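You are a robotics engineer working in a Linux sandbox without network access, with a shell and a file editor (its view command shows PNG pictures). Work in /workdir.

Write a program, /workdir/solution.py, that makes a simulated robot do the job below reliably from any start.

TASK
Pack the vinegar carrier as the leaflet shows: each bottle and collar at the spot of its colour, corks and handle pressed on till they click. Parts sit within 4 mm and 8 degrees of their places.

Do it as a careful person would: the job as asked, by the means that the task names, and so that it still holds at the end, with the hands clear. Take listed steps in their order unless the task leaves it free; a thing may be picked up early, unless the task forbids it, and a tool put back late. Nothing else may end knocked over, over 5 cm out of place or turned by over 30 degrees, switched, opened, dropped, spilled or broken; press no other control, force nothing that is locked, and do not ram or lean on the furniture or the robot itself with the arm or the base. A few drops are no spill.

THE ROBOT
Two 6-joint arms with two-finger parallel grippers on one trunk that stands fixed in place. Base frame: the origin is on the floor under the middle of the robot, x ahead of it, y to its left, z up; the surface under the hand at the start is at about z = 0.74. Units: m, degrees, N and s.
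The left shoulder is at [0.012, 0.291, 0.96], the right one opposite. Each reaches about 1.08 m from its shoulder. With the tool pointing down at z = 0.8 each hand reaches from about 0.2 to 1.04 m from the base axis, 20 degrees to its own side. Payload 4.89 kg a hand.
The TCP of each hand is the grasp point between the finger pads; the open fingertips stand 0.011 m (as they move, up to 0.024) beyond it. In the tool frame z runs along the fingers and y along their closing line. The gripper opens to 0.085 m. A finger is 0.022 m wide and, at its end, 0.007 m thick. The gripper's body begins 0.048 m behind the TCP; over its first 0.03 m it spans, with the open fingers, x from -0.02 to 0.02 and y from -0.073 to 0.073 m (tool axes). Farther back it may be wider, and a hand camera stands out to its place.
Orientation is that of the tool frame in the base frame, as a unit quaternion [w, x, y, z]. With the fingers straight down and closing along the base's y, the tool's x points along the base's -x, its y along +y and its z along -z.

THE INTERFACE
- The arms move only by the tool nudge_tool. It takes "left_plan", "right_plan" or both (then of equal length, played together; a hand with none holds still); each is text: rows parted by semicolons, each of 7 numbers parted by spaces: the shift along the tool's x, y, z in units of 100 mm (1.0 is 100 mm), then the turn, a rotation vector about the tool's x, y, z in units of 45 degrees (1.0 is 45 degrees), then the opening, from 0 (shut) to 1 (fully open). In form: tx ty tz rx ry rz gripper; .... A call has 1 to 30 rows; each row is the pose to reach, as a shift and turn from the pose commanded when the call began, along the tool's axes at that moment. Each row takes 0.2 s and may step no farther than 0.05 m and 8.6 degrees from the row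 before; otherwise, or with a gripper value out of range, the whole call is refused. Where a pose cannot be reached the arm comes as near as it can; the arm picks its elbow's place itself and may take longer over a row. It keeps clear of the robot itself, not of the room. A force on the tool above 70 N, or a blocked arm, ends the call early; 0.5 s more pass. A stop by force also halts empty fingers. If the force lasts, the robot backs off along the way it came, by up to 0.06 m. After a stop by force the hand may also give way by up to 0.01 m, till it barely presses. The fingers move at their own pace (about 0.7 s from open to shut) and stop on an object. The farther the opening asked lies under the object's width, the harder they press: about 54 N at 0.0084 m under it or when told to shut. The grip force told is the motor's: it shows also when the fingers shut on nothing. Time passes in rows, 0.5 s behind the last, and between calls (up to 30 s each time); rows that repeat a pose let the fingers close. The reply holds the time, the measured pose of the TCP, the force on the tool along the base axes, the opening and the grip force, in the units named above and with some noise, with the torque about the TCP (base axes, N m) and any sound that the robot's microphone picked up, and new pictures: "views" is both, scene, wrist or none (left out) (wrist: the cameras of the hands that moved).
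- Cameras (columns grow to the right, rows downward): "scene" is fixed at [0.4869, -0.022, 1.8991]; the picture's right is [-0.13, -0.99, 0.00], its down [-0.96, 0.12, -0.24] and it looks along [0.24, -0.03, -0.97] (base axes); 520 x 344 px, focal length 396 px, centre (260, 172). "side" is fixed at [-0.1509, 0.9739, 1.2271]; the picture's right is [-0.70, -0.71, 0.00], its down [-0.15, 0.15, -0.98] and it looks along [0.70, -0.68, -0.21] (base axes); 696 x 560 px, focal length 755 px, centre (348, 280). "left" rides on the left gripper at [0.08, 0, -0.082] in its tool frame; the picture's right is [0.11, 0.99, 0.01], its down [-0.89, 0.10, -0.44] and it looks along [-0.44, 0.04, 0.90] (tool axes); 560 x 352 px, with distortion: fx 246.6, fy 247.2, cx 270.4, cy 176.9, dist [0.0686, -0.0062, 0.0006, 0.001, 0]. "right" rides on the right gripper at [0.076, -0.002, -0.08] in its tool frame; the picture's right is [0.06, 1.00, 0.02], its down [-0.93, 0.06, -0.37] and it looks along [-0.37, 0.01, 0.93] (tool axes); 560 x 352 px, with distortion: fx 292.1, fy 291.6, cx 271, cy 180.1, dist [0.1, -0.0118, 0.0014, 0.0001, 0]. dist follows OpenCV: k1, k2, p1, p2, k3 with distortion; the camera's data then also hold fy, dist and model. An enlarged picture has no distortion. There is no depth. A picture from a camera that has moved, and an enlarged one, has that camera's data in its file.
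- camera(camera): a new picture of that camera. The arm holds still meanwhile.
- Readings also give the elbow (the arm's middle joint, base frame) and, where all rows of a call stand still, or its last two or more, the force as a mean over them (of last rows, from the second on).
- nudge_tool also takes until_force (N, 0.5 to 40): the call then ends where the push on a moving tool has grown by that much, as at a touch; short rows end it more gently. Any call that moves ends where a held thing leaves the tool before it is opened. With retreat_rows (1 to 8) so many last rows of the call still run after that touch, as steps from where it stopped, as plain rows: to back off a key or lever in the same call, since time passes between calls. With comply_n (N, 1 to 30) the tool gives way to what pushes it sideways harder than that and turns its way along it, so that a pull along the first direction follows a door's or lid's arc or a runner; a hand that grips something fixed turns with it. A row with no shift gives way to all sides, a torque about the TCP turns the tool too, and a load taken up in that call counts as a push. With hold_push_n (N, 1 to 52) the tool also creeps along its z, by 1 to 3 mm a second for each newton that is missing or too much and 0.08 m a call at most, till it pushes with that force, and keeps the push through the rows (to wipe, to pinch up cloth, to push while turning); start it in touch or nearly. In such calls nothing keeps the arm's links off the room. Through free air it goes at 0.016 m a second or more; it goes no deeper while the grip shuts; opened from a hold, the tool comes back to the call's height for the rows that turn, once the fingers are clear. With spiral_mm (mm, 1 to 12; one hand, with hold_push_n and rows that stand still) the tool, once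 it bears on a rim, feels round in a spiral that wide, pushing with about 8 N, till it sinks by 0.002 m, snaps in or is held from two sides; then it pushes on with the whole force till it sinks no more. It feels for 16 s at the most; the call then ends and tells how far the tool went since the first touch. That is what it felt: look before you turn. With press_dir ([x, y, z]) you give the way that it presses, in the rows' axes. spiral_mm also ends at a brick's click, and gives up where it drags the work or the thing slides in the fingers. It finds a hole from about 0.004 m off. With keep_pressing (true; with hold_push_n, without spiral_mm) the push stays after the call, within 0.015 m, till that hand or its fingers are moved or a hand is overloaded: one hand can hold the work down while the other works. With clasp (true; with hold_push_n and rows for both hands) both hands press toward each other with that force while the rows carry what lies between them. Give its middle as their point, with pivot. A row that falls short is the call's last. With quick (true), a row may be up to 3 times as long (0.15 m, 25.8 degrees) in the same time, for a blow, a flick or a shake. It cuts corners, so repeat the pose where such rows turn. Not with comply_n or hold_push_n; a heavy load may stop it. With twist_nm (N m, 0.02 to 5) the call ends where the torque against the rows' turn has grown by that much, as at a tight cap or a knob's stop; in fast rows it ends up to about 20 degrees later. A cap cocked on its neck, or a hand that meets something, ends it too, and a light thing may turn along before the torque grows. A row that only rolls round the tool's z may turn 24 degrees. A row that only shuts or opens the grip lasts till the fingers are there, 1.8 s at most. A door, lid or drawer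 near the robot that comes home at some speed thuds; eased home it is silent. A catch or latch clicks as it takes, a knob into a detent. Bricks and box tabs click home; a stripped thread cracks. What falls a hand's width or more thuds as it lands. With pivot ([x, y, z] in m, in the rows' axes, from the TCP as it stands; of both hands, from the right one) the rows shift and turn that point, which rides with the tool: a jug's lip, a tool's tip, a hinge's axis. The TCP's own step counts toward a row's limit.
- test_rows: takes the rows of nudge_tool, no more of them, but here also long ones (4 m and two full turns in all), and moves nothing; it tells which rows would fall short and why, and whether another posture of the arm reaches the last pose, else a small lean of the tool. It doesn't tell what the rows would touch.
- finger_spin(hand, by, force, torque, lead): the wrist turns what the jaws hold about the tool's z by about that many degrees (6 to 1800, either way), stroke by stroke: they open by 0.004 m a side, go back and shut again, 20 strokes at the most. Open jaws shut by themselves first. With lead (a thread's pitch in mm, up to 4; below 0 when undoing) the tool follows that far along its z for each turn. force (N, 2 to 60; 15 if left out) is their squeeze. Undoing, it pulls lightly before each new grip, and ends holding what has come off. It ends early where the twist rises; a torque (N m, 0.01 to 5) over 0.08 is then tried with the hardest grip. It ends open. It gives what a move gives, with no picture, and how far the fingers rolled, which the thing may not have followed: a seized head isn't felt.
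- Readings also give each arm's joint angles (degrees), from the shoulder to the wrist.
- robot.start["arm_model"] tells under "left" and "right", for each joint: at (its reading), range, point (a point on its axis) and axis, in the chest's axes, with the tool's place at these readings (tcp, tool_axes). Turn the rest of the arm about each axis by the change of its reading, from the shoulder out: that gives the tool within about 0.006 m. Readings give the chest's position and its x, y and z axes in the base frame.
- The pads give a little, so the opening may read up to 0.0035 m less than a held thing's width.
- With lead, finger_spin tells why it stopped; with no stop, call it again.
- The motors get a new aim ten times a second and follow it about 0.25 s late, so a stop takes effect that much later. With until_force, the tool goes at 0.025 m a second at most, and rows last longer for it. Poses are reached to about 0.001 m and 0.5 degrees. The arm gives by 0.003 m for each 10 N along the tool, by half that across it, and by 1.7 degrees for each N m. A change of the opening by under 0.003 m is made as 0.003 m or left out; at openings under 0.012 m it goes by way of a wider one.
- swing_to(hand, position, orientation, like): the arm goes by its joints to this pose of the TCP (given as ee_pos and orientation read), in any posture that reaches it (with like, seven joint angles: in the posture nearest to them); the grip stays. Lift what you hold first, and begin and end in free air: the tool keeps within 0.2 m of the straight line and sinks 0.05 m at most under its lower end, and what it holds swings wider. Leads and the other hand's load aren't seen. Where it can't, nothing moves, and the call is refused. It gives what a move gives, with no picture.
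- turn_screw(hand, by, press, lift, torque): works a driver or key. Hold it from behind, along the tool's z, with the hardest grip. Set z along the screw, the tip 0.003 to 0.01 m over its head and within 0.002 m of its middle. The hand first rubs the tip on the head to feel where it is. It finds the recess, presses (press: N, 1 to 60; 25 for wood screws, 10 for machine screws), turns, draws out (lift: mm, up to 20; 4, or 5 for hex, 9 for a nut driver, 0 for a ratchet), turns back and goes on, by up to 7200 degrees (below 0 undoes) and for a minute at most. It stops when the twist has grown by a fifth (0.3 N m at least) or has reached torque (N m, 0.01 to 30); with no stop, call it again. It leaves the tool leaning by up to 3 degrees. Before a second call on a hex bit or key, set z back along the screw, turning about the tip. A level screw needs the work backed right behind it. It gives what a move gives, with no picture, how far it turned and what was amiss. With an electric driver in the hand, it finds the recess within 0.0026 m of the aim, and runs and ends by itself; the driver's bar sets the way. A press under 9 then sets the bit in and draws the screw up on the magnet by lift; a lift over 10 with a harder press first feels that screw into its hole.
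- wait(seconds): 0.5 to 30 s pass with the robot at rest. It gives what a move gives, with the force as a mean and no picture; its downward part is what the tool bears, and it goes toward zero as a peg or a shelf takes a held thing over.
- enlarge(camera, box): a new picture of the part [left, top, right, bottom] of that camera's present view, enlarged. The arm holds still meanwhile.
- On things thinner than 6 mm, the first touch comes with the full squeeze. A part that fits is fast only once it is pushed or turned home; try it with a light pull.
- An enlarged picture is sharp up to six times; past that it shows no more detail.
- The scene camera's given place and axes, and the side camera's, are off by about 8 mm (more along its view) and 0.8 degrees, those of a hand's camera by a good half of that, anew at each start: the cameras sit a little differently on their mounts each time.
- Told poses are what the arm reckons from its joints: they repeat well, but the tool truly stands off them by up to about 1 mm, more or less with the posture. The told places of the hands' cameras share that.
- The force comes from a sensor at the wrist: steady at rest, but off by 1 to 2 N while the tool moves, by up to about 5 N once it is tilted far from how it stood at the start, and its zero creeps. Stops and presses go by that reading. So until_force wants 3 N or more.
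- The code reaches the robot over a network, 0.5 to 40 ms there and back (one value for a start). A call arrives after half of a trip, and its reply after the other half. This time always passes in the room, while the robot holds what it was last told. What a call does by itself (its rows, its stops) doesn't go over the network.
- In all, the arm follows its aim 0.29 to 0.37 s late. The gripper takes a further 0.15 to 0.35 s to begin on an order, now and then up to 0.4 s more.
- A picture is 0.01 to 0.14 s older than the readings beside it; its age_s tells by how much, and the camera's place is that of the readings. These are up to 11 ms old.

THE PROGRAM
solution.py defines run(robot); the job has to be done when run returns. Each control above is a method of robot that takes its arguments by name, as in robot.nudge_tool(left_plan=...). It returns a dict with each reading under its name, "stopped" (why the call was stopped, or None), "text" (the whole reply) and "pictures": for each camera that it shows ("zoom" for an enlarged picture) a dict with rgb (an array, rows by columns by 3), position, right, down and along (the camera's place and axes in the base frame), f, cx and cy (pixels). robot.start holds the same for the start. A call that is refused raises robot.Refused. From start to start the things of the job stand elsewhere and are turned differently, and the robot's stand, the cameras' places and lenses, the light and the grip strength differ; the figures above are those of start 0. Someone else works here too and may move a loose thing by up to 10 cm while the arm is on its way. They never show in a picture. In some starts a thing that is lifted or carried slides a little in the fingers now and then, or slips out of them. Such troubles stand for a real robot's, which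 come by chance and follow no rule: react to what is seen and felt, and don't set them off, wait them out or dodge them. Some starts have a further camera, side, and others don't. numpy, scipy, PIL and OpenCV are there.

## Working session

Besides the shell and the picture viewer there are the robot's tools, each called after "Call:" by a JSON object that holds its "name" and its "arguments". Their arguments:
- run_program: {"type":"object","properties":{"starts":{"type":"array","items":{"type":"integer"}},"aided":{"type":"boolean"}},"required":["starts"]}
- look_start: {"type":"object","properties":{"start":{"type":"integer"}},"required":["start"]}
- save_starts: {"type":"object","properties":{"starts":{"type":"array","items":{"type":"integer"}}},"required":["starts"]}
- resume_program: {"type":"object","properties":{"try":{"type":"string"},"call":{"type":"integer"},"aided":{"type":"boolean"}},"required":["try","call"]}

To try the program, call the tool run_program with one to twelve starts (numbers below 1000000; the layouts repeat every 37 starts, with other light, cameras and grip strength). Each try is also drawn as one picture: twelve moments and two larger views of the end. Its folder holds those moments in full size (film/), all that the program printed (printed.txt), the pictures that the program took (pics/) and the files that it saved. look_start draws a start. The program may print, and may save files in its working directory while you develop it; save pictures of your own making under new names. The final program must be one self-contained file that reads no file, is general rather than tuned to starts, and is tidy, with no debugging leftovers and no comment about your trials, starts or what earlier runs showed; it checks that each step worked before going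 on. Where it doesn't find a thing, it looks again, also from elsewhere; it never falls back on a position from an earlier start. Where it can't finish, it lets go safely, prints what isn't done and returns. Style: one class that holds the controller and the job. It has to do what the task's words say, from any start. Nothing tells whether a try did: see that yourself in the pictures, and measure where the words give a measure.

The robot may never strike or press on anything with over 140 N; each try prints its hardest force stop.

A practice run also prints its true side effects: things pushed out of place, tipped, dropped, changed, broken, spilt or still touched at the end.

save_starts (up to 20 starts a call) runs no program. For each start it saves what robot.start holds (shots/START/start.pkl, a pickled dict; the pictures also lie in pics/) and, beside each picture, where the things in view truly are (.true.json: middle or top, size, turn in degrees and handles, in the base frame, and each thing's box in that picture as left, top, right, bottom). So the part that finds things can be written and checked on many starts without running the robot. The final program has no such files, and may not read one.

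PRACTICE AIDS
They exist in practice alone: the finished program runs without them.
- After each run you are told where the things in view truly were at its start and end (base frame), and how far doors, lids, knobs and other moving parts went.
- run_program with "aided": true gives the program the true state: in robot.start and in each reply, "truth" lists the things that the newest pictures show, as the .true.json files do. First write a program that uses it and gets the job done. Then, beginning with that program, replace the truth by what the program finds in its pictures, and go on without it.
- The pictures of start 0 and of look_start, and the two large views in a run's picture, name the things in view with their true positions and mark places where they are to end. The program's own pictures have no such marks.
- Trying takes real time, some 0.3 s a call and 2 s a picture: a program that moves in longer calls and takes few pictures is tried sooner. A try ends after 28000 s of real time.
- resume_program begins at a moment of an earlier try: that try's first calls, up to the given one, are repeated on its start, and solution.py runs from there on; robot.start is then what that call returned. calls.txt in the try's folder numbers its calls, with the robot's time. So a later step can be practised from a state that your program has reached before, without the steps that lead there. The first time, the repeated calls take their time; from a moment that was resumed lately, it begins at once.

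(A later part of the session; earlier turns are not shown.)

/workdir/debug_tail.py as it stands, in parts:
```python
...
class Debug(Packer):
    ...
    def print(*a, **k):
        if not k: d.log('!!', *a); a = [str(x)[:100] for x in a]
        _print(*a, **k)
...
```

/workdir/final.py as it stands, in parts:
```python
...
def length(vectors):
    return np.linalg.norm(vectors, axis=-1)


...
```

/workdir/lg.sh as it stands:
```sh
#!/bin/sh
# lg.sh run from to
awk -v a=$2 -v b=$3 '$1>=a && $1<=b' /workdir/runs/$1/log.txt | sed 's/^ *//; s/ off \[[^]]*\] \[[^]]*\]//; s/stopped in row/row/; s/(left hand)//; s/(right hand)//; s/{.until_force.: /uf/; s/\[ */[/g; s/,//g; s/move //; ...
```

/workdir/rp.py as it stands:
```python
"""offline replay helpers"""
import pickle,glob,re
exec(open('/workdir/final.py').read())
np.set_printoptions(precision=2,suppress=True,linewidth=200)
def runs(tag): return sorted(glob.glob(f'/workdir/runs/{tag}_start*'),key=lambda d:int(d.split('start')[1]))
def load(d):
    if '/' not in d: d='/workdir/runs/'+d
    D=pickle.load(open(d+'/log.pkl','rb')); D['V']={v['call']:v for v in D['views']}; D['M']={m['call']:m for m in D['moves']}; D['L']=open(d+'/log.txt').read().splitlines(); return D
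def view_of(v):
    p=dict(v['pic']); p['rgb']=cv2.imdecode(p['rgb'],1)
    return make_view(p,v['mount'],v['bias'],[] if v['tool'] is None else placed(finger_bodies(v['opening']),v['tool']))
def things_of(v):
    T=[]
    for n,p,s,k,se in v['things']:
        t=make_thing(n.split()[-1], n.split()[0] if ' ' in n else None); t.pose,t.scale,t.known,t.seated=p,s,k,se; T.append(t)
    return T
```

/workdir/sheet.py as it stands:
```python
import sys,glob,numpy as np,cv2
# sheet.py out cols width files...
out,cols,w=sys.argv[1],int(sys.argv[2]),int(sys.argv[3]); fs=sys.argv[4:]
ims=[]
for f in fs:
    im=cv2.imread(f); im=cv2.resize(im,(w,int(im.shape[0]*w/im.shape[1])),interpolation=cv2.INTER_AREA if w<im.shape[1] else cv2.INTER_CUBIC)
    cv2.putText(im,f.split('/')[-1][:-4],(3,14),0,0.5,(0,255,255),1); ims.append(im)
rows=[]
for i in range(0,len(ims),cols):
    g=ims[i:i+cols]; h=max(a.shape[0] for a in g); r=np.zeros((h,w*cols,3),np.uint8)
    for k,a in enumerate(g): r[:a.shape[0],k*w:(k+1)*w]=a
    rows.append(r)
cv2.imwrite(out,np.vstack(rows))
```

Call:
{"name": "run_program", "arguments": {"starts": [10,11,12,13,14,15,16,17,18,19,37,38], "aided": true}}

```text
start 10: the program ran to its end; ended at 661 s after 525 calls; force stops 0; side effects: none; picture: runs/018_start10/film.png
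truly, at the start (base frame, m): bottle carrier middle [0.84, 0.03, 0.838], turned -40.0 degrees; raspberry vinegar bottle middle [0.952, 0.281, 0.814], turned 157.0 degrees; red neck collar middle [0.903, -0.095, 0.739], turned -110.0 degrees; tarragon vinegar bottle middle [0.899, 0.393, 0.814], turned 84.0 degrees; green neck collar middle [0.865, -0.253, 0.739], turned 69.0 degrees; honey vinegar bottle middle [0.744, 0.255, 0.814], turned -7.0 degrees; yellow neck collar middle [0.742, -0.176, 0.739], turned -107.0 degrees; cork stopper middle [0.928, -0.178, 0.745], turned 78.0 degrees; cork stopper middle [0.856, -0.155, 0.745], turned -34.0 degrees; cork stopper middle [0.934, -0.253, 0.745], turned 180.0 degrees; oak handle middle [0.986, -0.134, 0.739], turned -95.0 degrees
truly, at the end (base frame, m): bottle carrier middle [0.728, 0.046, 0.838], turned -36.0 degrees; raspberry vinegar bottle middle [0.679, 0.08, 0.822], turned -41.0 degrees; red neck collar middle [0.679, 0.08, 0.876], turned -165.0 degrees; tarragon vinegar bottle middle [0.728, 0.047, 0.822], turned -39.0 degrees; green neck collar middle [0.728, 0.047, 0.876], turned 40.0 degrees; honey vinegar bottle middle [0.776, 0.012, 0.822], turned -36.0 degrees; yellow neck collar middle [0.776, 0.012, 0.876], turned -137.0 degrees; cork stopper middle [0.776, 0.012, 0.903], turned 43.0 degrees; cork stopper middle [0.728, 0.047, 0.903], turned -84.0 degrees; cork stopper middle [0.679, 0.08, 0.903], turned 101.0 degrees; oak handle middle [0.728, 0.048, 0.945], turned 146.0 degrees
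Trying again: stopped in row 7 (left hand): the held thing left the tool; the commanded pose is now 
Trying again: the fingers missed the cork
Trying again: stopped in row 1 (right hand): the held thing left the tool; the commanded pose is now
Trying again: the handle was not felt in its place
Trying again: the handle was not felt in its place
Trying again: the handle was not felt in its place
Trying again: the handle was not felt in its place
Trying again: the handle was not felt in its place
Trying again: the handle was not felt in its place
Trying again: the handle was not felt in its place
Stopping: a step keeps failing
Not done: handle.
off 1.0/-5 1.0/-3 1.0/0 0.9 1.0 1.0 0.9 1.0 1.0 8.9 T5
calls 525 clock 661.4 cpu 40 carrier carrier

start 11: the program ran to its end; ended at 528 s after 419 calls; force stops 0; side effects: none; picture: runs/018_start11/film.png
truly, at the start (base frame, m): bottle carrier middle [0.888, 0.035, 0.84], turned -23.0 degrees; raspberry vinegar bottle middle [0.891, 0.444, 0.817], turned -41.0 degrees; red neck collar middle [0.843, -0.169, 0.743], turned 130.0 degrees; tarragon vinegar bottle middle [0.858, 0.305, 0.817], turned 114.0 degrees; green neck collar middle [0.807, -0.301, 0.743], turned -159.0 degrees; honey vinegar bottle middle [0.715, 0.246, 0.817], turned 119.0 degrees; yellow neck collar middle [0.841, -0.088, 0.743], turned -54.0 degrees; cork stopper middle [0.971, -0.303, 0.749], turned -30.0 degrees; cork stopper middle [0.7, 0.064, 0.749], turned 63.0 degrees; cork stopper middle [0.66, -0.128, 0.749], turned -126.0 degrees; oak handle middle [0.926, -0.179, 0.743], turned 82.0 degrees
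truly, at the end (base frame, m): bottle carrier middle [0.632, -0.01, 0.84], turned -23.0 degrees; raspberry vinegar bottle middle [0.576, 0.014, 0.824], turned -23.0 degrees; red neck collar middle [0.576, 0.014, 0.877], turned 93.0 degrees; tarragon vinegar bottle middle [0.632, -0.01, 0.824], turned -23.0 degrees; green neck collar middle [0.632, -0.01, 0.877], turned 177.0 degrees; honey vinegar bottle middle [0.686, -0.034, 0.824], turned -18.0 degrees; yellow neck collar middle [0.686, -0.034, 0.877], turned -90.0 degrees; cork stopper middle [0.686, -0.034, 0.904], turned -49.0 degrees; cork stopper middle [0.632, -0.01, 0.904], turned 115.0 degrees; cork stopper middle [0.576, 0.014, 0.904], turned -164.0 degrees; oak handle middle [0.632, -0.01, 0.937], turned -24.0 degrees
The carrier is packed.
off 2.3/0 0.4/0 0.9/5 2.3 0.4 T3 0.9 2.3 0.1 0.8 0.5
calls 419 clock 528.2 cpu 25 carrier

start 12: the program ran to its end; ended at 570 s after 472 calls; force stops 0; side effects: none; picture: runs/018_start12/film.png
truly, at the start (base frame, m): bottle carrier middle [0.666, 0.028, 0.852], turned 20.0 degrees; raspberry vinegar bottle middle [0.762, 0.163, 0.826], turned 43.0 degrees; red neck collar middle [0.745, -0.291, 0.744], turned 62.0 degrees; tarragon vinegar bottle middle [0.538, 0.199, 0.826], turned 35.0 degrees; green neck collar middle [0.7, -0.148, 0.744], turned -138.0 degrees; honey vinegar bottle middle [0.759, 0.297, 0.826], turned 82.0 degrees; yellow neck collar middle [0.77, -0.18, 0.744], turned -36.0 degrees; cork stopper middle [0.857, -0.341, 0.75], turned 22.0 degrees; cork stopper middle [0.871, 0.007, 0.75], turned 76.0 degrees; cork stopper middle [0.673, -0.342, 0.75], turned -99.0 degrees; oak handle middle [0.816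, -0.166, 0.744], turned -76.0 degrees
truly, at the end (base frame, m): bottle carrier middle [0.669, 0.03, 0.852], turned 20.0 degrees; raspberry vinegar bottle middle [0.607, 0.009, 0.835], turned 21.0 degrees; red neck collar middle [0.608, 0.009, 0.894], turned 85.0 degrees; tarragon vinegar bottle middle [0.668, 0.028, 0.835], turned 21.0 degrees; green neck collar middle [0.668, 0.028, 0.894], turned -73.0 degrees; honey vinegar bottle middle [0.733, 0.052, 0.835], turned 21.0 degrees; yellow neck collar middle [0.734, 0.053, 0.894], turned -30.0 degrees; cork stopper middle [0.668, 0.028, 0.924], turned 43.0 degrees; cork stopper middle [0.733, 0.052, 0.924], turned 82.0 degrees; cork stopper middle [0.607, 0.009, 0.924], turned -79.0 degrees; oak handle middle [0.669, 0.03, 0.96], turned 20.0 degrees
Trying again: the green collar has left the fingers
The carrier is packed.
off 2.1/1 2.3/1 2.9/1 1.9 2.3 3.7 2.2 2.4 2.9 0.4
calls 472 clock 570.0 cpu 24

start 13: the program ran to its end; ended at 600 s after 464 calls; force stops 0; side effects: none; picture: runs/018_start13/film.png
truly, at the start (base frame, m): bottle carrier middle [0.736, 0.012, 0.846], turned -101.0 degrees; raspberry vinegar bottle middle [0.653, 0.11, 0.821], turned 19.0 degrees; red neck collar middle [0.599, -0.378, 0.74], turned 151.0 degrees; tarragon vinegar bottle middle [0.862, 0.322, 0.821], turned -57.0 degrees; green neck collar middle [0.734, -0.157, 0.74], turned 132.0 degrees; honey vinegar bottle middle [0.892, 0.107, 0.821], turned -7.0 degrees; yellow neck collar middle [0.744, -0.222, 0.74], turned -27.0 degrees; cork stopper middle [0.826, 0.197, 0.746], turned 68.0 degrees; cork stopper middle [0.87, -0.026, 0.746], turned -58.0 degrees; cork stopper middle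 [0.604, -0.068, 0.746], turned -119.0 degrees; oak handle middle [0.863, -0.186, 0.74], turned -88.0 degrees; leaflet middle [1.013, -0.375, 0.872], turned -99.0 degrees
truly, at the end (base frame, m): bottle carrier middle [0.736, 0.012, 0.846], turned -101.0 degrees; raspberry vinegar bottle middle [0.75, 0.075, 0.829], turned -100.0 degrees; red neck collar middle [0.75, 0.075, 0.887], turned -116.0 degrees; tarragon vinegar bottle middle [0.736, 0.013, 0.829], turned -100.0 degrees; green neck collar middle [0.736, 0.013, 0.887], turned 166.0 degrees; honey vinegar bottle middle [0.724, -0.051, 0.829], turned -104.0 degrees; yellow neck collar middle [0.724, -0.051, 0.887], turned 5.0 degrees; cork stopper middle [0.724, -0.051, 0.916], turned -34.0 degrees; cork stopper middle [0.75, 0.075, 0.916], turned -24.0 degrees; cork stopper middle [0.736, 0.013, 0.916], turned -55.0 degrees; oak handle middle [0.736, 0.012, 0.952], turned -102.0 degrees
Trying again: the fingers missed the yellow collar
The carrier is packed.
off 1.3/1 1.0/1 0.8/-3 1.3 1.0 0.9 1.3 1.1 0.9 0.8
calls 464 clock 600.1 cpu 28

start 14: the program ran to its end; ended at 516 s after 416 calls; force stops 0; side effects: none; picture: runs/018_start14/film.png
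truly, at the start (base frame, m): bottle carrier middle [0.803, 0.068, 0.84], turned -95.0 degrees; raspberry vinegar bottle middle [0.846, 0.333, 0.816], turned -57.0 degrees; red neck collar middle [0.788, -0.075, 0.741], turned -98.0 degrees; tarragon vinegar bottle middle [0.844, 0.466, 0.816], turned -108.0 degrees; green neck collar middle [0.805, -0.298, 0.741], turned -58.0 degrees; honey vinegar bottle middle [0.693, 0.385, 0.816], turned -136.0 degrees; yellow neck collar middle [0.815, -0.25, 0.741], turned 51.0 degrees; cork stopper middle [0.7, -0.049, 0.746], turned 159.0 degrees; cork stopper middle [0.739, -0.244, 0.746], turned 109.0 degrees; cork stopper middle [0.922, -0.335, 0.746], turned -47.0 degrees; oak handle middle [0.921, -0.063, 0.741], turned -97.0 degrees
truly, at the end (base frame, m): bottle carrier middle [0.639, 0.115, 0.84], turned -95.0 degrees; raspberry vinegar bottle middle [0.644, 0.174, 0.824], turned -94.0 degrees; red neck collar middle [0.644, 0.175, 0.878], turned -30.0 degrees; tarragon vinegar bottle middle [0.639, 0.116, 0.824], turned -97.0 degrees; green neck collar middle [0.639, 0.116, 0.878], turned -48.0 degrees; honey vinegar bottle middle [0.632, 0.055, 0.824], turned -94.0 degrees; yellow neck collar middle [0.632, 0.055, 0.878], turned 135.0 degrees; cork stopper middle [0.644, 0.174, 0.905], turned 139.0 degrees; cork stopper middle [0.639, 0.116, 0.905], turned -168.0 degrees; cork stopper middle [0.632, 0.055, 0.905], turned 38.0 degrees; oak handle middle [0.639, 0.115, 0.939], turned -95.0 degrees
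The carrier is packed.
off 0.7/1 1.0/-2 1.7/1 0.5 1.0 1.7 0.7 1.0 1.7 0.5
calls 416 clock 516.3 cpu 23 carrier

start 15: the program ran to its end; ended at 575 s after 451 calls; force stops 0; side effects: none; picture: runs/018_start15/film.png
truly, at the start (base frame, m): bottle carrier middle [0.83, 0.16, 0.841], turned -160.0 degrees; raspberry vinegar bottle middle [0.649, 0.415, 0.819], turned -27.0 degrees; red neck collar middle [0.9, -0.236, 0.746], turned 82.0 degrees; tarragon vinegar bottle middle [0.855, 0.271, 0.819], turned -11.0 degrees; green neck collar middle [0.826, -0.101, 0.746], turned 127.0 degrees; honey vinegar bottle middle [0.638, 0.242, 0.819], turned 152.0 degrees; yellow neck collar middle [0.849, -0.192, 0.746], turned -19.0 degrees; cork stopper middle [0.541, -0.064, 0.752], turned -136.0 degrees; cork stopper middle [0.784, 0.037, 0.752], turned -122.0 degrees; cork stopper middle [0.551, 0.035, 0.752], turned -3.0 degrees; oak handle middle [0.936, -0.091, 0.746], turned 83.0 degrees
truly, at the end (base frame, m): bottle carrier middle [0.623, 0.131, 0.841], turned 176.0 degrees; raspberry vinegar bottle middle [0.681, 0.126, 0.826], turned 176.0 degrees; red neck collar middle [0.681, 0.126, 0.878], turned 47.0 degrees; tarragon vinegar bottle middle [0.624, 0.132, 0.826], turned 176.0 degrees; green neck collar middle [0.624, 0.131, 0.878], turned 110.0 degrees; honey vinegar bottle middle [0.564, 0.134, 0.826], turned 174.0 degrees; yellow neck collar middle [0.565, 0.134, 0.878], turned -25.0 degrees; cork stopper middle [0.564, 0.134, 0.904], turned -171.0 degrees; cork stopper middle [0.681, 0.126, 0.904], turned -126.0 degrees; cork stopper middle [0.624, 0.132, 0.904], turned -52.0 degrees; oak handle middle [0.623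, 0.131, 0.937], turned -4.0 degrees
The carrier is packed.
off 1.2/0 1.5/0 1.8/-2 1.2 1.0 1.1 1.1 1.4 1.8 1.2
calls 451 clock 575.4 cpu 23 carrier bottle

start 16: the program ran to its end; ended at 530 s after 418 calls; force stops 0; side effects: none; picture: runs/018_start16/film.png
truly, at the start (base frame, m): bottle carrier middle [0.619, 0.056, 0.842], turned -81.0 degrees; raspberry vinegar bottle middle [0.739, 0.29, 0.818], turned -40.0 degrees; red neck collar middle [0.674, -0.229, 0.744], turned -79.0 degrees; tarragon vinegar bottle middle [0.637, 0.487, 0.818], turned 94.0 degrees; green neck collar middle [0.696, -0.17, 0.744], turned 117.0 degrees; honey vinegar bottle middle [0.563, 0.341, 0.818], turned -33.0 degrees; yellow neck collar middle [0.742, 0.038, 0.744], turned 14.0 degrees; cork stopper middle [0.512, 0.03, 0.75], turned 161.0 degrees; cork stopper middle [0.784, 0.076, 0.75], turned 9.0 degrees; cork stopper middle [0.855, -0.135, 0.75], turned 164.0 degrees; oak handle middle [0.77, -0.131, 0.744], turned -102.0 degrees
truly, at the end (base frame, m): bottle carrier middle [0.621, 0.056, 0.842], turned -82.0 degrees; raspberry vinegar bottle middle [0.613, 0.114, 0.826], turned -80.0 degrees; red neck collar middle [0.613, 0.114, 0.879], turned 94.0 degrees; tarragon vinegar bottle middle [0.622, 0.055, 0.826], turned -80.0 degrees; green neck collar middle [0.622, 0.055, 0.879], turned -85.0 degrees; honey vinegar bottle middle [0.629, -0.002, 0.826], turned -81.0 degrees; yellow neck collar middle [0.629, -0.002, 0.879], turned 50.0 degrees; cork stopper middle [0.613, 0.114, 0.906], turned 109.0 degrees; cork stopper middle [0.622, 0.055, 0.906], turned -58.0 degrees; cork stopper middle [0.629, -0.002, 0.906], turned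 -113.0 degrees; oak handle middle [0.621, 0.056, 0.939], turned -82.0 degrees
Trying again: the green collar has moved
The carrier is packed.
off 0.6/2 1.5/2 0.6/1 0.7 1.5 0.7 0.5 1.4 0.5 0.3
calls 418 clock 529.8 cpu 23

start 17: the program ran to its end; ended at 298 s after 243 calls; force stops 0; side effects: none; picture: runs/018_start17/film.png
truly, at the start (base frame, m): bottle carrier middle [0.62, 0.042, 0.851], turned 14.0 degrees; raspberry vinegar bottle middle [0.766, 0.263, 0.826], turned 179.0 degrees; red neck collar middle [0.67, -0.313, 0.748], turned 57.0 degrees; tarragon vinegar bottle middle [0.718, 0.425, 0.826], turned -30.0 degrees; green neck collar middle [0.819, -0.149, 0.748], turned -103.0 degrees; honey vinegar bottle middle [0.638, 0.232, 0.826], turned 75.0 degrees; yellow neck collar middle [0.779, -0.205, 0.748], turned -44.0 degrees; cork stopper middle [0.781, 0.026, 0.754], turned 154.0 degrees; cork stopper middle [0.744, -0.374, 0.754], turned 41.0 degrees; cork stopper middle [0.521, -0.137, 0.754], turned 29.0 degrees; oak handle middle [0.893, -0.06, 0.748], turned 79.0 degrees
truly, at the end (base frame, m): bottle carrier middle [0.619, 0.042, 0.851], turned 14.0 degrees; raspberry vinegar bottle middle [0.559, 0.027, 0.834], turned 12.0 degrees; red neck collar middle [0.559, 0.027, 0.89], turned 68.0 degrees; tarragon vinegar bottle middle [0.619, 0.042, 0.834], turned 15.0 degrees; green neck collar middle [0.619, 0.042, 0.89], turned -101.0 degrees; honey vinegar bottle middle [0.68, 0.057, 0.834], turned 15.0 degrees; yellow neck collar middle [0.779, -0.205, 0.748], turned -44.0 degrees; cork stopper middle [0.781, 0.026, 0.754], turned 154.0 degrees; cork stopper middle [0.744, -0.374, 0.754], turned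 41.0 degrees; cork stopper middle [0.521, -0.137, 0.754], turned 29.0 degrees; oak handle middle [0.893, -0.06, 0.748], turned 79.0 degrees
Trying again: no grip reaches the yellow collar
Trying again: no grip reaches the yellow collar
Trying again: no grip reaches the yellow collar
Trying again: no grip reaches the yellow collar
Trying again: no grip reaches the yellow collar
Trying again: no grip reaches the yellow collar
Trying again: no grip reaches the yellow collar
Trying again: no grip reaches the yellow collar
Stopping: a step keeps failing
Not done: yellow collar, cork, cork, cork, handle.
off 0.6/-2 0.5/1 0.9/1 0.7 0.6 314.7 235.3 231.6 196.0 357.2
calls 243 clock 297.5 cpu 23 collar collar collar collar collar collar collar collar

start 18: the program ran to its end; ended at 565 s after 445 calls; force stops 0; side effects: none; picture: runs/018_start18/film.png
truly, at the start (base frame, m): bottle carrier middle [0.801, 0.036, 0.85], turned 121.0 degrees; raspberry vinegar bottle middle [0.949, 0.281, 0.825], turned -144.0 degrees; red neck collar middle [0.857, -0.175, 0.745], turned -161.0 degrees; tarragon vinegar bottle middle [0.932, 0.193, 0.825], turned 79.0 degrees; green neck collar middle [0.831, -0.378, 0.745], turned -11.0 degrees; honey vinegar bottle middle [0.774, 0.219, 0.825], turned -57.0 degrees; yellow neck collar middle [0.67, -0.364, 0.745], turned -85.0 degrees; cork stopper middle [0.771, -0.117, 0.751], turned -90.0 degrees; cork stopper middle [0.986, -0.242, 0.751], turned 115.0 degrees; cork stopper middle [0.633, -0.152, 0.751], turned -134.0 degrees; oak handle middle [0.92, -0.246, 0.745], turned -96.0 degrees
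truly, at the end (base frame, m): bottle carrier middle [0.727, 0.066, 0.85], turned 133.0 degrees; raspberry vinegar bottle middle [0.771, 0.02, 0.833], turned 132.0 degrees; red neck collar middle [0.771, 0.02, 0.891], turned 136.0 degrees; tarragon vinegar bottle middle [0.726, 0.067, 0.833], turned 134.0 degrees; green neck collar middle [0.726, 0.067, 0.891], turned -57.0 degrees; honey vinegar bottle middle [0.684, 0.113, 0.833], turned 141.0 degrees; yellow neck collar middle [0.683, 0.113, 0.891], turned -118.0 degrees; cork stopper middle [0.726, 0.067, 0.92], turned 178.0 degrees; cork stopper middle [0.684, 0.113, 0.92], turned 66.0 degrees; cork stopper middle [0.771, 0.02, 0.92], turned 164.0 degrees; oak handle middle [0.727, 0.067, 0.956], turned 133.0 degrees
The carrier is packed.
off 0.3/-1 1.4/1 1.2/8 0.5 1.5 0.9 0.6 1.5 1.3 1.5
calls 445 clock 565.3 cpu 24 carrier bottle

start 19: the program ran to its end; ended at 473 s after 293 calls; force stops 0; side effects: none; picture: runs/018_start19/film.png
truly, at the start (base frame, m): bottle carrier middle [0.864, 0.082, 0.842], turned 11.0 degrees; raspberry vinegar bottle middle [0.94, 0.224, 0.819], turned -68.0 degrees; red neck collar middle [0.747, -0.094, 0.745], turned -69.0 degrees; tarragon vinegar bottle middle [0.66, 0.059, 0.819], turned 113.0 degrees; green neck collar middle [0.859, -0.357, 0.745], turned 74.0 degrees; honey vinegar bottle middle [0.934, 0.386, 0.819], turned 177.0 degrees; yellow neck collar middle [0.851, -0.246, 0.745], turned 106.0 degrees; cork stopper middle [0.649, -0.273, 0.751], turned -97.0 degrees; cork stopper middle [0.698, 0.003, 0.751], turned 3.0 degrees; cork stopper middle [0.718, -0.139, 0.751], turned -172.0 degrees; oak handle middle [0.949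, -0.164, 0.745], turned -106.0 degrees
truly, at the end (base frame, m): bottle carrier middle [0.594, -0.115, 0.841], turned 34.0 degrees; raspberry vinegar bottle middle [0.546, -0.147, 0.826], turned 36.0 degrees; red neck collar middle [0.747, -0.094, 0.745], turned -69.0 degrees; tarragon vinegar bottle middle [0.594, -0.114, 0.826], turned 40.0 degrees; green neck collar middle [0.859, -0.357, 0.745], turned 74.0 degrees; honey vinegar bottle middle [0.641, -0.081, 0.826], turned 31.0 degrees; yellow neck collar middle [0.851, -0.246, 0.745], turned 106.0 degrees; cork stopper middle [0.649, -0.273, 0.751], turned -97.0 degrees; cork stopper middle [0.698, 0.003, 0.751], turned 3.0 degrees; cork stopper middle [0.718, -0.139, 0.751], turned -172.0 degrees; oak handle middle [0.949, -0.164, 0.745], turned -106.0 degrees
Trying again: the red collar is not to be seen
Trying again: no grip reaches the red collar
Trying again: no grip reaches the red collar
Trying again: no grip reaches the red collar
Trying again: no grip reaches the red collar
Trying again: no grip reaches the red collar
Trying again: no grip reaches the red collar
Trying again: no grip reaches the red collar
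Trying again: the red collar has moved
Stopping: a step keeps failing
Not done: red collar, green collar, yellow collar, cork, cork, cork, handle.
off 1.0/2 1.1/6 1.6/-3 247.1 382.8 297.0 223.2 198.7 180.4 406.5
calls 293 clock 472.5 cpu 57 carrier collar collar collar collar collar collar collar collar

start 37: the program ran to its end; ended at 592 s after 469 calls; force stops 0; side effects: none; picture: runs/018_start37/film.png
truly, at the start (base frame, m): bottle carrier middle [0.762, 0.083, 0.854], turned 50.0 degrees; raspberry vinegar bottle middle [1.021, 0.445, 0.829], turned -74.0 degrees; red neck collar middle [0.805, -0.19, 0.748], turned -112.0 degrees; tarragon vinegar bottle middle [0.851, 0.377, 0.829], turned 68.0 degrees; green neck collar middle [0.853, -0.049, 0.748], turned 139.0 degrees; honey vinegar bottle middle [1.052, 0.337, 0.829], turned -119.0 degrees; yellow neck collar middle [0.695, -0.288, 0.748], turned -61.0 degrees; cork stopper middle [0.739, -0.052, 0.754], turned 53.0 degrees; cork stopper middle [0.811, -0.369, 0.754], turned 8.0 degrees; cork stopper middle [0.647, -0.024, 0.754], turned 75.0 degrees; oak handle middle [0.912, -0.123, 0.748], turned 78.0 degrees
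truly, at the end (base frame, m): bottle carrier middle [0.612, 0.113, 0.854], turned 50.0 degrees; raspberry vinegar bottle middle [0.571, 0.063, 0.837], turned 52.0 degrees; red neck collar middle [0.571, 0.063, 0.895], turned -65.0 degrees; tarragon vinegar bottle middle [0.612, 0.113, 0.837], turned 47.0 degrees; green neck collar middle [0.612, 0.113, 0.895], turned 171.0 degrees; honey vinegar bottle middle [0.654, 0.162, 0.837], turned 49.0 degrees; yellow neck collar middle [0.654, 0.162, 0.895], turned -8.0 degrees; cork stopper middle [0.654, 0.162, 0.924], turned 164.0 degrees; cork stopper middle [0.571, 0.063, 0.924], turned 58.0 degrees; cork stopper middle [0.612, 0.113, 0.924], turned 111.0 degrees; oak handle middle [0.612, 0.113, 0.96], turned 50.0 degrees
The carrier is packed.
off 0.5/2 0.1/-3 1.2/-1 0.5 0.1 1.2 0.5 0.1 1.2 0.4
calls 469 clock 592.1 cpu 28 carrier bottle bottle

start 38: the program ran to its end; ended at 607 s after 483 calls; force stops 0; side effects: none; picture: runs/018_start38/film.png
truly, at the start (base frame, m): bottle carrier middle [0.79, 0.048, 0.855], turned -78.0 degrees; raspberry vinegar bottle middle [0.931, 0.261, 0.831], turned 73.0 degrees; red neck collar middle [0.804, -0.129, 0.754], turned -116.0 degrees; tarragon vinegar bottle middle [0.755, 0.22, 0.831], turned -89.0 degrees; green neck collar middle [0.765, -0.436, 0.754], turned -1.0 degrees; honey vinegar bottle middle [0.888, 0.053, 0.831], turned 17.0 degrees; yellow neck collar middle [0.82, -0.192, 0.754], turned -146.0 degrees; cork stopper middle [0.985, -0.01, 0.76], turned 114.0 degrees; cork stopper middle [0.708, 0.137, 0.76], turned 177.0 degrees; cork stopper middle [0.717, -0.135, 0.76], turned -126.0 degrees; oak handle middle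 [0.917, -0.18, 0.754], turned -81.0 degrees
truly, at the end (base frame, m): bottle carrier middle [0.611, 0.033, 0.855], turned -78.0 degrees; raspberry vinegar bottle middle [0.599, 0.094, 0.838], turned -77.0 degrees; red neck collar middle [0.598, 0.095, 0.893], turned -30.0 degrees; tarragon vinegar bottle middle [0.61, 0.034, 0.838], turned -76.0 degrees; green neck collar middle [0.611, 0.035, 0.893], turned 116.0 degrees; honey vinegar bottle middle [0.625, -0.027, 0.838], turned -78.0 degrees; yellow neck collar middle [0.625, -0.028, 0.893], turned 135.0 degrees; cork stopper middle [0.61, 0.034, 0.921], turned -159.0 degrees; cork stopper middle [0.599, 0.094, 0.921], turned 129.0 degrees; cork stopper middle [0.625, -0.027, 0.921], turned -9.0 degrees; oak handle middle [0.611, 0.033, 0.955], turned 102.0 degrees
Trying again: the yellow collar has left the fingers
Trying again: the yellow collar has left the fingers
The carrier is packed.
off 2.0/1 1.7/2 1.6/0 2.8 T3 2.1 2.2 1.8 1.4 1.4 0.2
calls 483 clock 607.5 cpu 30 carrier bottle
```

```bash
cd /workdir && grep -E "== |!!|moved" runs/018_start10/log.txt | cut -c1-90 | head -32; ./lg.sh 018_start10 46 66
```

```text
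 43  54.4 == bring carrier
 54  69.4 !! Trying again: stopped in row 7 (left hand): the held thing left the tool; the
 59  76.6 ** moved bottle carrier [803.  60. 838.] by 48 tilt 0
 63  81.5 == bring carrier
 95 139.0 == pack yellow bottle
123 176.8 == pack red bottle
153 215.9 == pack green bottle
198 274.4 == pack red collar
235 315.1 == pack green collar
274 361.2 == pack yellow collar
312 404.8 == pack cork
318 410.7 ** moved cork stopper [ 912. -237.  745.] by 27 tilt 0
322 417.2 !! Trying again: the fingers missed the cork
322 417.2 == pack cork
325 421.2 ** moved cork stopper [ 887. -216.  745.] by 33 tilt 0
361 460.1 == pack cork
398 498.5 == pack cork
432 535.7 == pack handle
454 563.7 !! Trying again: stopped in row 1 (right hand): the held thing left the tool; th
456 566.7 == pack handle
459 568.5 ** moved oak handle [724.  42. 947.] by 112 tilt 33
462 572.1 !! Trying again: the handle was not felt in its place
462 572.1 == pack handle
465 577.1 ** moved oak handle [728.  48. 945.] by 7 tilt 5
472 585.8 !! Trying again: the handle was not felt in its place
472 585.8 == pack handle
482 599.0 !! Trying again: the handle was not felt in its place
482 599.0 == pack handle
492 612.3 !! Trying again: the handle was not felt in its place
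492 612.3 == pack handle
502 627.7 !! Trying again: the handle was not felt in its place
502 627.7 == pack handle
46 M left carrier True sup 0.91/0.86 sh 0.99 [839.3 29.7 731.6] d [0.5 0.3] err [-0.7 -0.3 -0.1] tilt 0 yaw 0.6
47 l 2 [767.1 88.1 974.5] F [-0.3 -1.1 0.5] op 27.4/27.5 g 0 
48 l 1 [768.2 88.6 973.5] F [-0.7 -0.5 0.5] op 27.4/27.5 g 0 
49 l 1 [767.1 89. 974.8] F [-0.2 -0.5 0.0] op 27.4/27.5 g 0 
50 l 1 [766.5 87.3 973.8] F [0.3 -0.2 0.0] op 27.4/27.5 g 0 
51 l 14 [766.7 87.4 918.7] F [-0.1 -0.3 0.0] op 27.4/27.5 g 0 uf6} 
52 l 3 [766.6 87.3 918.6] F [-0.7 -0.9 0.9] op 11.5/0.0 g 44 
53 took carrier sup 0.93/0.90 sh 0.81 [-2.2 -92.7 80.7] d [-0.9 0.1 -0. ] raw [0. 0. 0.] -0.0 err [-0.5 -0. -0.1] tilt 0 yaw -0.4
54 l 7 [657.4 114.3 968.9] F [0.1 -0.2 0.2] op 0.0/0.0 g 31 row 7 : the held thing left the tool 
54 !! Trying again: row 7 : the held thing left the tool; the commanded pose is now the measured one
55 l 3 [657.3 114.3 969.1] F [0.2 -0.5 0.5] op 0.0/0.0 g 31 
56 l 3 [657.3 114.3 969.1] F [0.0 -0.6 0.3] op 28.1/27.5 g 0 
57 l 2 [657. 114.6 1031.6] F [-0.9 0.2 -0.4] op 28.1/27.5 g 0 
58 l 13 [319.7 499.6 1119.4] F [0.6 -0.5 0.1] op 28.1/27.5 g 0 
59 ** moved bottle carrier [803. 60. 838.] by 48 tilt 0
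60 M scene carrier True sup 0.92/0.89 sh 1.00 [803.9 60.7 731.6] d [10.5 4.7] err [0.9 0.7 -0.1] tilt 0 yaw 0.1
61 l 16 [748.5 86.2 1030.4] F [-0.5 -0.4 0.3] op 28.1/27.5 g 0 
62 M left carrier True sup 0.89/0.83 sh 0.84 [801.7 59.3 731.6] d [-2.1 -1.5] err [-1.3 -0.7 -0.1] tilt 0 yaw 0.2
63 == bring carrier
64 l 13 [727.4 115. 1030.5] F [0.5 -0.5 -0.3] op 28.1/27.5 g 0 
65 l 1 [727.3 114.6 992.3] F [-0.7 0.3 0.5] op 28.1/27.5 g 0 
66 M left carrier True sup 0.90/0.87 sh 0.93 [801.6 60.2 731.6] d [-1.4 0.1] err [-1.4 0.2 -0.1] tilt 0 yaw 0.1
```

```bash
cd /workdir && ./lg.sh 018_start10 70 76;  ./lg.sh 018_start10 438 466; python3 sheet.py v/a.png 2 560 runs/018_start10/m459_handle.jpg runs/018_start10/m465_carrier.jpg
```

```text
70 took carrier sup 0.88/0.85 sh 0.78 [-0.7 92. 80.8] d [0.1 -0.6 -0.2] raw [0. 0. 0.] -0.0 err [-0.9 -0.2 -0.1] tilt 0 yaw 0.1
71 l 6 [651.2 100.2 968.4] F [0.3 -0.6 -3.7] op 11.5/0.0 g 44 
72 l 1 [651.5 100.3 958.4] F [0.6 -0.3 -2.4] op 11.5/0.0 g 44 
73 l 12 [652. 99.9 919. ] F [-0.6 -0.5 -2.1] op 11.5/0.0 g 43 uf8} row 12 : touch 
74 l 3 [652. 100. 919.] F [-0.6 -0.5 0.2] op 28.1/27.5 g 0 
75 l 3 [651.9 100.3 1031.1] F [0.0 -0.4 -0.5] op 28.1/27.5 g 0 
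76 l 13 [673.7 74.8 1031.4] F [-0.3 -0.2 0.2] op 28.1/27.5 g 0 
438 r 6 [978.7 -159.5 799.9] F [-0.6 -0.4 0.0] op 38.9/39.1 g 0 
439 M right handle True sup 0.65/0.57 sh 1.00 [985.3 -135.5 731.6] d [0.3 -1.3] err [-0.7 -1.5 0.3] tilt 0 yaw -0.0
440 r 2 [979.3 -160.2 780.9] F [-0.6 -0.2 0.0] op 38.9/39.1 g 0 
441 r 1 [980.3 -161. 782.3] F [-0.8 -0.1 -0.3] op 38.9/39.1 g 0 
442 r 1 [979.5 -159.8 782.2] F [-0.9 -0.1 0.0] op 38.9/39.1 g 0 
443 r 1 [979. -160.7 782.5] F [-0.2 -0.2 -0.4] op 38.9/39.1 g 0 
444 r 5 [979.7 -160.6 764.4] F [-0.7 0.0 0.1] op 38.9/39.1 g 0 uf6} 
445 r 3 [980. -160.5 765.3] F [0.2 -0.3 2.6] op 24.1/0.0 g 44 
446 took handle sup 0.64/0.58 sh 0.71 [-22.8 0.3 28.7] d [0.1 0.4 0.8] raw [0. 0. 0.] -0.0 err [1.2 -1.7 -0.2] tilt 2 yaw -1.0
447 r 7 [896.3 -123.2 817.2] F [-0.8 -0.6 -0.4] op 24.1/0.0 g 44 
448 r 6 [896.1 -123.2 1031.5] F [-0.9 -0.7 -1.0] op 24.1/0.0 g 43 
449 r 14 [625.1 -0.2 1031.6] F [0.1 0.1 -0.8] op 23.8/0.0 g 44 
450 grip handle sup 0.76/0.70 sh 0.67 [-25.2 -0.5 29. ] d [-2.3 -0.9 0.2] raw [-2.3 -0.9 0.2] -5.2 err [0.3 -2. 0.2] tilt 11 yaw 0.2
451 M right carrier True sup 0.88/0.84 sh 0.84 [728.1 45.7 731.6] d [1.1 0.2] err [0.1 -0.3 0.1] tilt 0 yaw -0.1
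452 r 6 [706.6 61.7 1032.1] F [-0.4 0.8 -0.5] op 23.8/0.0 g 44 
453 r 4 [707.7 61. 985.3] F [-0.2 1.1 0.2] op 16.9/0.0 g 11 
454 r 1 [707.8 60.8 985.3] F [-0.1 0.3 0.3] op 0.0/0.0 g 35 row 1 : the held thing left the tool 
454 !! Trying again: row 1 : the held thing left the tool; the commanded pose is now the measured one
455 r 3 [707.8 60.8 985.3] F [-0.1 0.5 0.2] op 0.0/0.0 g 36 
456 r 3 [707.7 60.8 985.3] F [0.1 0.2 0.4] op 38.9/39.1 g 0 
456 == pack handle
457 r 2 [708.2 60.8 1031.6] F [-0.2 0.5 -0.7] op 38.9/39.1 g 0 
458 r 1 [707.9 60.7 1031.5] F [0.2 0.6 -0.7] op 38.9/39.1 g 0 
459 ** moved oak handle [724. 42. 947.] by 112 tilt 33
459 M right handle True sup 0.45/0.36 sh 0.97 [726.4 44.1 928.7] d [-1.1 -1.5] err [2.4 2.1 -10.6] tilt 33 yaw -0.4
460 r 1 [727.3 45.8 1031.9] F [-0.3 1.0 0.0] op 0.0/0.0 g 35 
461 r 2 [727.6 46. 980.1] F [-0.6 0.3 0.2] op 0.0/0.0 g 35 
462 r 5 [727.5 46. 977.2] F [-1.2 0.7 1.1] op 0.0/0.0 g 35 uf5} row 3 : touch 
462 !! Trying again: the handle was not felt in its place
462 == pack handle
463 r 2 [727.6 45.2 1031. ] F [-0.1 0.6 -0.9] op 0.0/0.0 g 36 
464 r 16 [320.8 -420. 1120.2] F [-0.1 0.6 -0.5] op 0.0/0.0 g 36 
465 ** moved oak handle [728. 48. 945.] by 7 tilt 5
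466 M scene carrier True sup 0.59/0.54 sh 1.00 [728.1 35.4 731.6] d [6.3 -9.1] err [0.1 -10.6 0.1] tilt 0 yaw 2.6[ WARN:0@0.014] global loadsave.cpp:275 findDecoder imread_('runs/018_start10/m465_carrier.jpg'): can't open/read file: check file path/integrity
Traceback (most recent call last):
  File "/workdir/sheet.py", line 6, in <module>
    im=cv2.imread(f); im=cv2.resize(im,(w,int(im.shape[0]*w/im.shape[1])),interpolation=cv2.INTER_AREA if w<im.shape[1] else cv2.INTER_CUBIC)
                                              ^^^^^^^^
AttributeError: 'NoneType' object has no attribute 'shape'
```

```bash
cd /workdir && for r in 12 38 13; do for c in $(grep '!! Try' runs/018_start$r/log.txt | awk '{print $1}'); do echo "--- $r"; ./lg.sh 018_start$r $((c-9)) $((c+1)) | cut -c1-120; grep -E "moved" runs/018_start$r/log.txt | awk -v c=$c '$1>c' | head -1; done; done
```

```text
--- 12
220 M right green collar True sup 1.00/1.00 sh 1.00 [699.9 -148. 735.8] d [-0.2 0.2] err [-0.1 -0. 0.2] tilt 0
221 r 2 [699.6 -149. 782.3] F [-0.2 -0.1 0.9] op 50.4/50.8 g 0 
222 r 1 [700.1 -148. 781.4] F [-0.1 -0.5 1.1] op 50.4/50.8 g 0 
223 r 5 [700.2 -147.9 762.7] F [0.2 -0.3 1.1] op 50.4/50.8 g 0 uf6} 
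224 r 3 [700.2 -147.9 762.7] F [0.2 -0.4 1.0] op 39.6/39.3 g 0 
225 r 3 [700.2 -147.9 762.7] F [0.3 0.1 0.9] op 34.8/34.8 g 1 
226 took green collar sup 0.99/0.98 sh 1.00 [0.2 -0.3 18.5] d [-0.2 -0.3 0. ] raw [0. 0. 0.] 0.0 err [0.2 -0.3 0.2] tilt
227 r 3 [696.6 -125.6 812.7] F [-0.3 -0.3 1.5] op 34.8/34.8 g 1 
228 r 6 [697.2 -126.5 1034.7] F [0.1 -0.1 0.4] op 34.8/34.8 g 1 
229 r 4 [670.8 28.4 1035.4] F [0.4 -0.4 0.5] op 34.8/34.8 g 0 
229 !! Trying again: the green collar has left the fingers
230 r 3 [670.9 27.8 1034.8] F [0.0 -0.5 0.9] op 34.8/34.8 g 1 
--- 38
286 grip yellow collar sup 0.98/0.95 sh 1.00 [-1. -0.1 17.9] d [0. 0. 0.] raw [-0.1 0. 0.1] -0.1 err [-0.6 0.9 0.5] tilt
287 M right yellow bottle True sup 0.92/0.89 sh 0.76 [622.9 -27.3 754.5] d [-1.5 0.8] err [-1.1 0.7 0.7] tilt 0
288 r 2 [622.7 -28.2 983.8] F [1.3 0.2 0.6] op 32.5/32.3 g 1 
289 grip yellow collar sup 0.96/0.93 sh 1.00 [-1. -0.1 17.9] d [0. 0. 0.] raw [0.3 -0.1 0.1] -0.2 err [-0.4 0.8 -0.1] ti
290 M right yellow bottle True sup 0.95/0.89 sh 0.54 [622.8 -26.8 754.5] d [-0.1 0.5] err [-1.2 1.2 0.7] tilt 0
291 r 3 [623.3 -27.7 952.5] F [0.7 0.3 0.0] op 32.5/32.3 g 1 
292 r 1 [622.3 -27.2 952.2] F [1.3 -0.2 -0.7] op 32.5/32.3 g 0 
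293 r 1 [622.7 -28.7 953.3] F [0.7 0.4 -0.3] op 32.5/32.3 g 0 
294 r 1 [623.3 -27.3 952.5] F [0.9 0.8 0.0] op 32.5/32.3 g 1 
295 r 10 [623.3 -27.3 941.5] F [1.3 0.5 0.1] op 32.5/32.3 g 0 uf4} 
295 !! Trying again: the yellow collar has left the fingers
296 r 3 [623.3 -27.3 941.6] F [1.2 0.5 0.4] op 32.5/32.3 g 1 
303 390.1 ** moved yellow neck collar [744.   3. 754.] by 209 tilt 0
--- 38
290 M right yellow bottle True sup 0.95/0.89 sh 0.54 [622.8 -26.8 754.5] d [-0.1 0.5] err [-1.2 1.2 0.7] tilt 0
291 r 3 [623.3 -27.7 952.5] F [0.7 0.3 0.0] op 32.5/32.3 g 1 
292 r 1 [622.3 -27.2 952.2] F [1.3 -0.2 -0.7] op 32.5/32.3 g 0 
293 r 1 [622.7 -28.7 953.3] F [0.7 0.4 -0.3] op 32.5/32.3 g 0 
294 r 1 [623.3 -27.3 952.5] F [0.9 0.8 0.0] op 32.5/32.3 g 1 
295 r 10 [623.3 -27.3 941.5] F [1.3 0.5 0.1] op 32.5/32.3 g 0 uf4} 
295 !! Trying again: the yellow collar has left the fingers
296 r 3 [623.3 -27.3 941.6] F [1.2 0.5 0.4] op 32.5/32.3 g 1 
297 r 1 [623.3 -27.3 941.6] F [1.3 0.6 0.4] op 32.5/32.3 g 1 
298 r 3 [623.2 -26.9 1046.8] F [0.9 0.7 -0.5] op 32.5/32.3 g 0 
299 r 19 [743.1 4.4 1046.2] F [1.0 0.6 0.0] op 32.5/32.3 g 0 
299 !! Trying again: the yellow collar has left the fingers
300 r 3 [743.2 4.3 1046.3] F [0.8 0.7 0.1] op 32.5/32.3 g 0 
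303 390.1 ** moved yellow neck collar [744.   3. 754.] by 209 tilt 0
--- 13
268 r 3 [743.3 -221.6 758.5] F [0.0 0.3 -0.4] op 31.6/31.6 g 0 
269 r 3 [743.3 -221.6 758.5] F [0.0 0.5 -0.3] op 38.8/38.5 g 0 
270 r 3 [743.3 -221.6 758.5] F [0.1 0.3 -0.2] op 31.6/31.3 g 0 
271 r 3 [743.3 -221.6 758.5] F [-0.2 0.4 -0.3] op 38.8/38.5 g 0 
272 r 3 [743.3 -221.6 758.5] F [-0.1 0.4 -0.3] op 30.9/31.0 g 0 
273 r 3 [743.3 -221.6 758.5] F [0.0 0.2 -0.5] op 38.8/38.5 g 0 
274 r 3 [743.3 -221.6 758.5] F [0.2 0.2 -0.3] op 30.9/30.7 g 0 
275 r 3 [743.3 -221.6 758.5] F [0.1 0.5 -0.3] op 38.8/38.5 g 0 
276 r 3 [743.3 -221.6 758.5] F [0.1 0.2 -0.3] op 30.9/30.4 g 0 
277 r 3 [743.3 -221.6 758.5] F [0.2 0.2 -0.2] op 50.7/50.0 g 0 
277 !! Trying again: the fingers missed the yellow collar
277 == pack yellow collar
278 r 7 [744.6 -220.6 1032.1] F [-0.1 0.1 -0.7] op 50.7/50.0 g 0 
280 371.9 ** moved yellow neck collar [ 766. -161.  740.] by 65 tilt 0
```

```bash
cd /workdir && cat > t9.py <<'E'
from rp import *
from collections import defaultdict
G=defaultdict(list); seq=[]
for d in runs('018'):
    D=load(d); last={}
    for m in D['moves']:
        p=last.get(m['hand']); last[m['hand']]=m
        if p is None or m['stopped'] or p['stopped'] or 'hold_push_n' in p['o'] or 'hold_push_n' in m['o']: continue
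        e=(m['told']-p['told']@m['step'])[:3,3]*1000; L=length(m['step'][:3,3])*1000
        if L>60: continue
        G['uf' if m['o'] else '-',int(np.digitize(L,[.05,.5,1,2,5,20])),min(m['rows'],3)].append(e)
        if L<3 and m['rows']==1: seq.append(np.r_[p['told'][:3,:3]@m['step'][:3,3]*1000,e])
for k in sorted(G): print(k,len(G[k]),np.sqrt(np.mean(np.square(G[k]),0)))
seq=np.array(seq); print(seq[:14]); print(np.linalg.lstsq(seq[:,:3],seq[:,3:],rcond=None)[0])
E
python3 t9.py; grep -E "yellow collar|rack" runs/018_start17/log.txt | head -7 | cut -c1-130;  grep -E "red collar|rack|!!" runs/018_start19/log.txt | head -16 | cut -c1-130
```

```text
('-', 0, 1) 6 [0.23 0.06 0.05]
('-', 0, 3) 420 [0.11 0.08 0.25]
('-', 1, 1) 188 [0.32 0.3  0.33]
('-', 1, 3) 6 [0.29 0.58 0.42]
('-', 2, 1) 355 [0.43 0.47 0.44]
('-', 3, 1) 87 [0.4  0.41 0.49]
('-', 3, 2) 2 [0.4  0.22 0.3 ]
('-', 4, 1) 11 [0.41 0.54 0.65]
('-', 4, 2) 2 [0.49 0.06 0.27]
('-', 4, 3) 2 [0.48 0.13 0.49]
('-', 5, 1) 56 [0.35 0.34 0.51]
('-', 5, 2) 128 [0.42 0.33 0.49]
('-', 5, 3) 8 [0.46 0.41 0.53]
('-', 6, 1) 74 [0.37 0.29 0.44]
('-', 6, 2) 131 [0.44 0.41 0.52]
('-', 6, 3) 178 [0.4  0.43 0.47]
('uf', 5, 3) 187 [0.34 0.3  1.67]
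('uf', 6, 3) 100 [0.33 0.28 0.62]
[[ 0.24  0.32 -0.31  0.86  0.18 -0.69]
 [-0.86 -0.18  0.69 -0.24  0.58  0.61]
 [ 0.24 -0.58 -0.61 -0.84 -1.12 -0.39]
 [-0.39  1.31  0.25 -0.61  0.09  1.05]
 [ 0.61 -0.09 -1.05  0.69  0.69 -0.15]
 [-0.69 -0.69  0.15 -0.71 -0.01 -0.05]
 [ 0.12  0.05  0.2  -0.42  0.15  0.4 ]
 [ 0.02  0.36 -0.55 -0.02  0.64  0.45]
 [ 0.02 -0.64 -0.45  0.28 -0.06 -0.45]
 [ 0.05  0.53 -0.52  0.15  0.67 -0.58]
 [-0.15 -0.67  0.58 -0.25 -0.43 -0.28]
 [ 0.25  0.43  0.28  0.05 -0.03  0.32]
 [ 0.06 -0.05  0.03 -0.26 -0.05  0.27]
 [ 0.39  0.57  0.15 -0.29  0.33 -0.25]]
[[ 0.35 -0.04 -0.02]
 [ 0.03  0.45 -0.03]
 [ 0.05  0.02  0.34]]
 10   4.8 measure scene rack True sup 0.89/0.81 sh 1.00 [ 763.6 -190.4  740. ] d [5.7 4.4] 
 13   4.8 measure scene yellow collar True sup 0.84/0.80 sh 1.00 [ 800.  -186.2  740. ] d [-2.9  3.1] err [21.  18.8 -0. ] tilt 0
149 204.7 measure right rack False sup 0.51/0.33 sh 0.97 [ 735.7 -211.8  739.8] d [-17.4 -20.6] 
190 249.1 measure right yellow collar True sup 0.89/0.84 sh 1.00 [ 778.5 -203.9  739.8] d [-11.1 -17. ] err [-0.5  1.1 -0.2] tilt 
217 279.8 == pack yellow collar
219 282.2 measure right yellow collar True sup 0.91/0.90 sh 1.00 [ 778.6 -204.6  739.8] d [ 0.1 -0.6] err [-0.4  0.4 -0.2] tilt 0
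220 282.2 == bring yellow collar
 10   5.1 measure scene rack True sup 0.98/0.97 sh 1.00 [ 778.2 -249.8  740. ] d [-6.8 -0.6] 
 61 112.2 !! Trying again: the red collar is not to be seen
 84 172.5 measure right red collar True sup 0.80/0.75 sh 0.76 TIP 90 [1302.6  -28.3  738.2] d [-10.8  -8.9] err [555.6  65.7   8.8
232 381.7 == pack red collar
235 391.1 measure right red collar True sup 0.67/0.52 sh 1.00 TIP 90 [1320.   -17.9  738.2] d [17.4 10.4] err [573.   76.1   8.7] 
238 391.1 measure right rack False sup 0.52/0.47 sh 1.00 [ 783.5 -241.7  738.2] d [5.7 3.2] 
238 391.1 == bring red collar
238 391.1 !! Trying again: no grip reaches the red collar
238 391.1 == pack red collar
240 393.1 measure right red collar True sup 0.64/0.14 sh 1.00 TIP 90 [1325.5  -17.8  738.2] d [5.4 0.2] err [578.5  76.2   8.7] ti
241 393.1 == bring red collar
241 393.1 !! Trying again: no grip reaches the red collar
241 393.1 == pack red collar
243 394.6 measure right red collar True sup 0.68/0.09 sh 1.00 TIP 90 [1338.5    2.9  738.2] d [13.  20.6] err [591.5  96.9   8.7] 
244 394.6 == bring red collar
244 394.6 !! Trying again: no grip reaches the red collar
```

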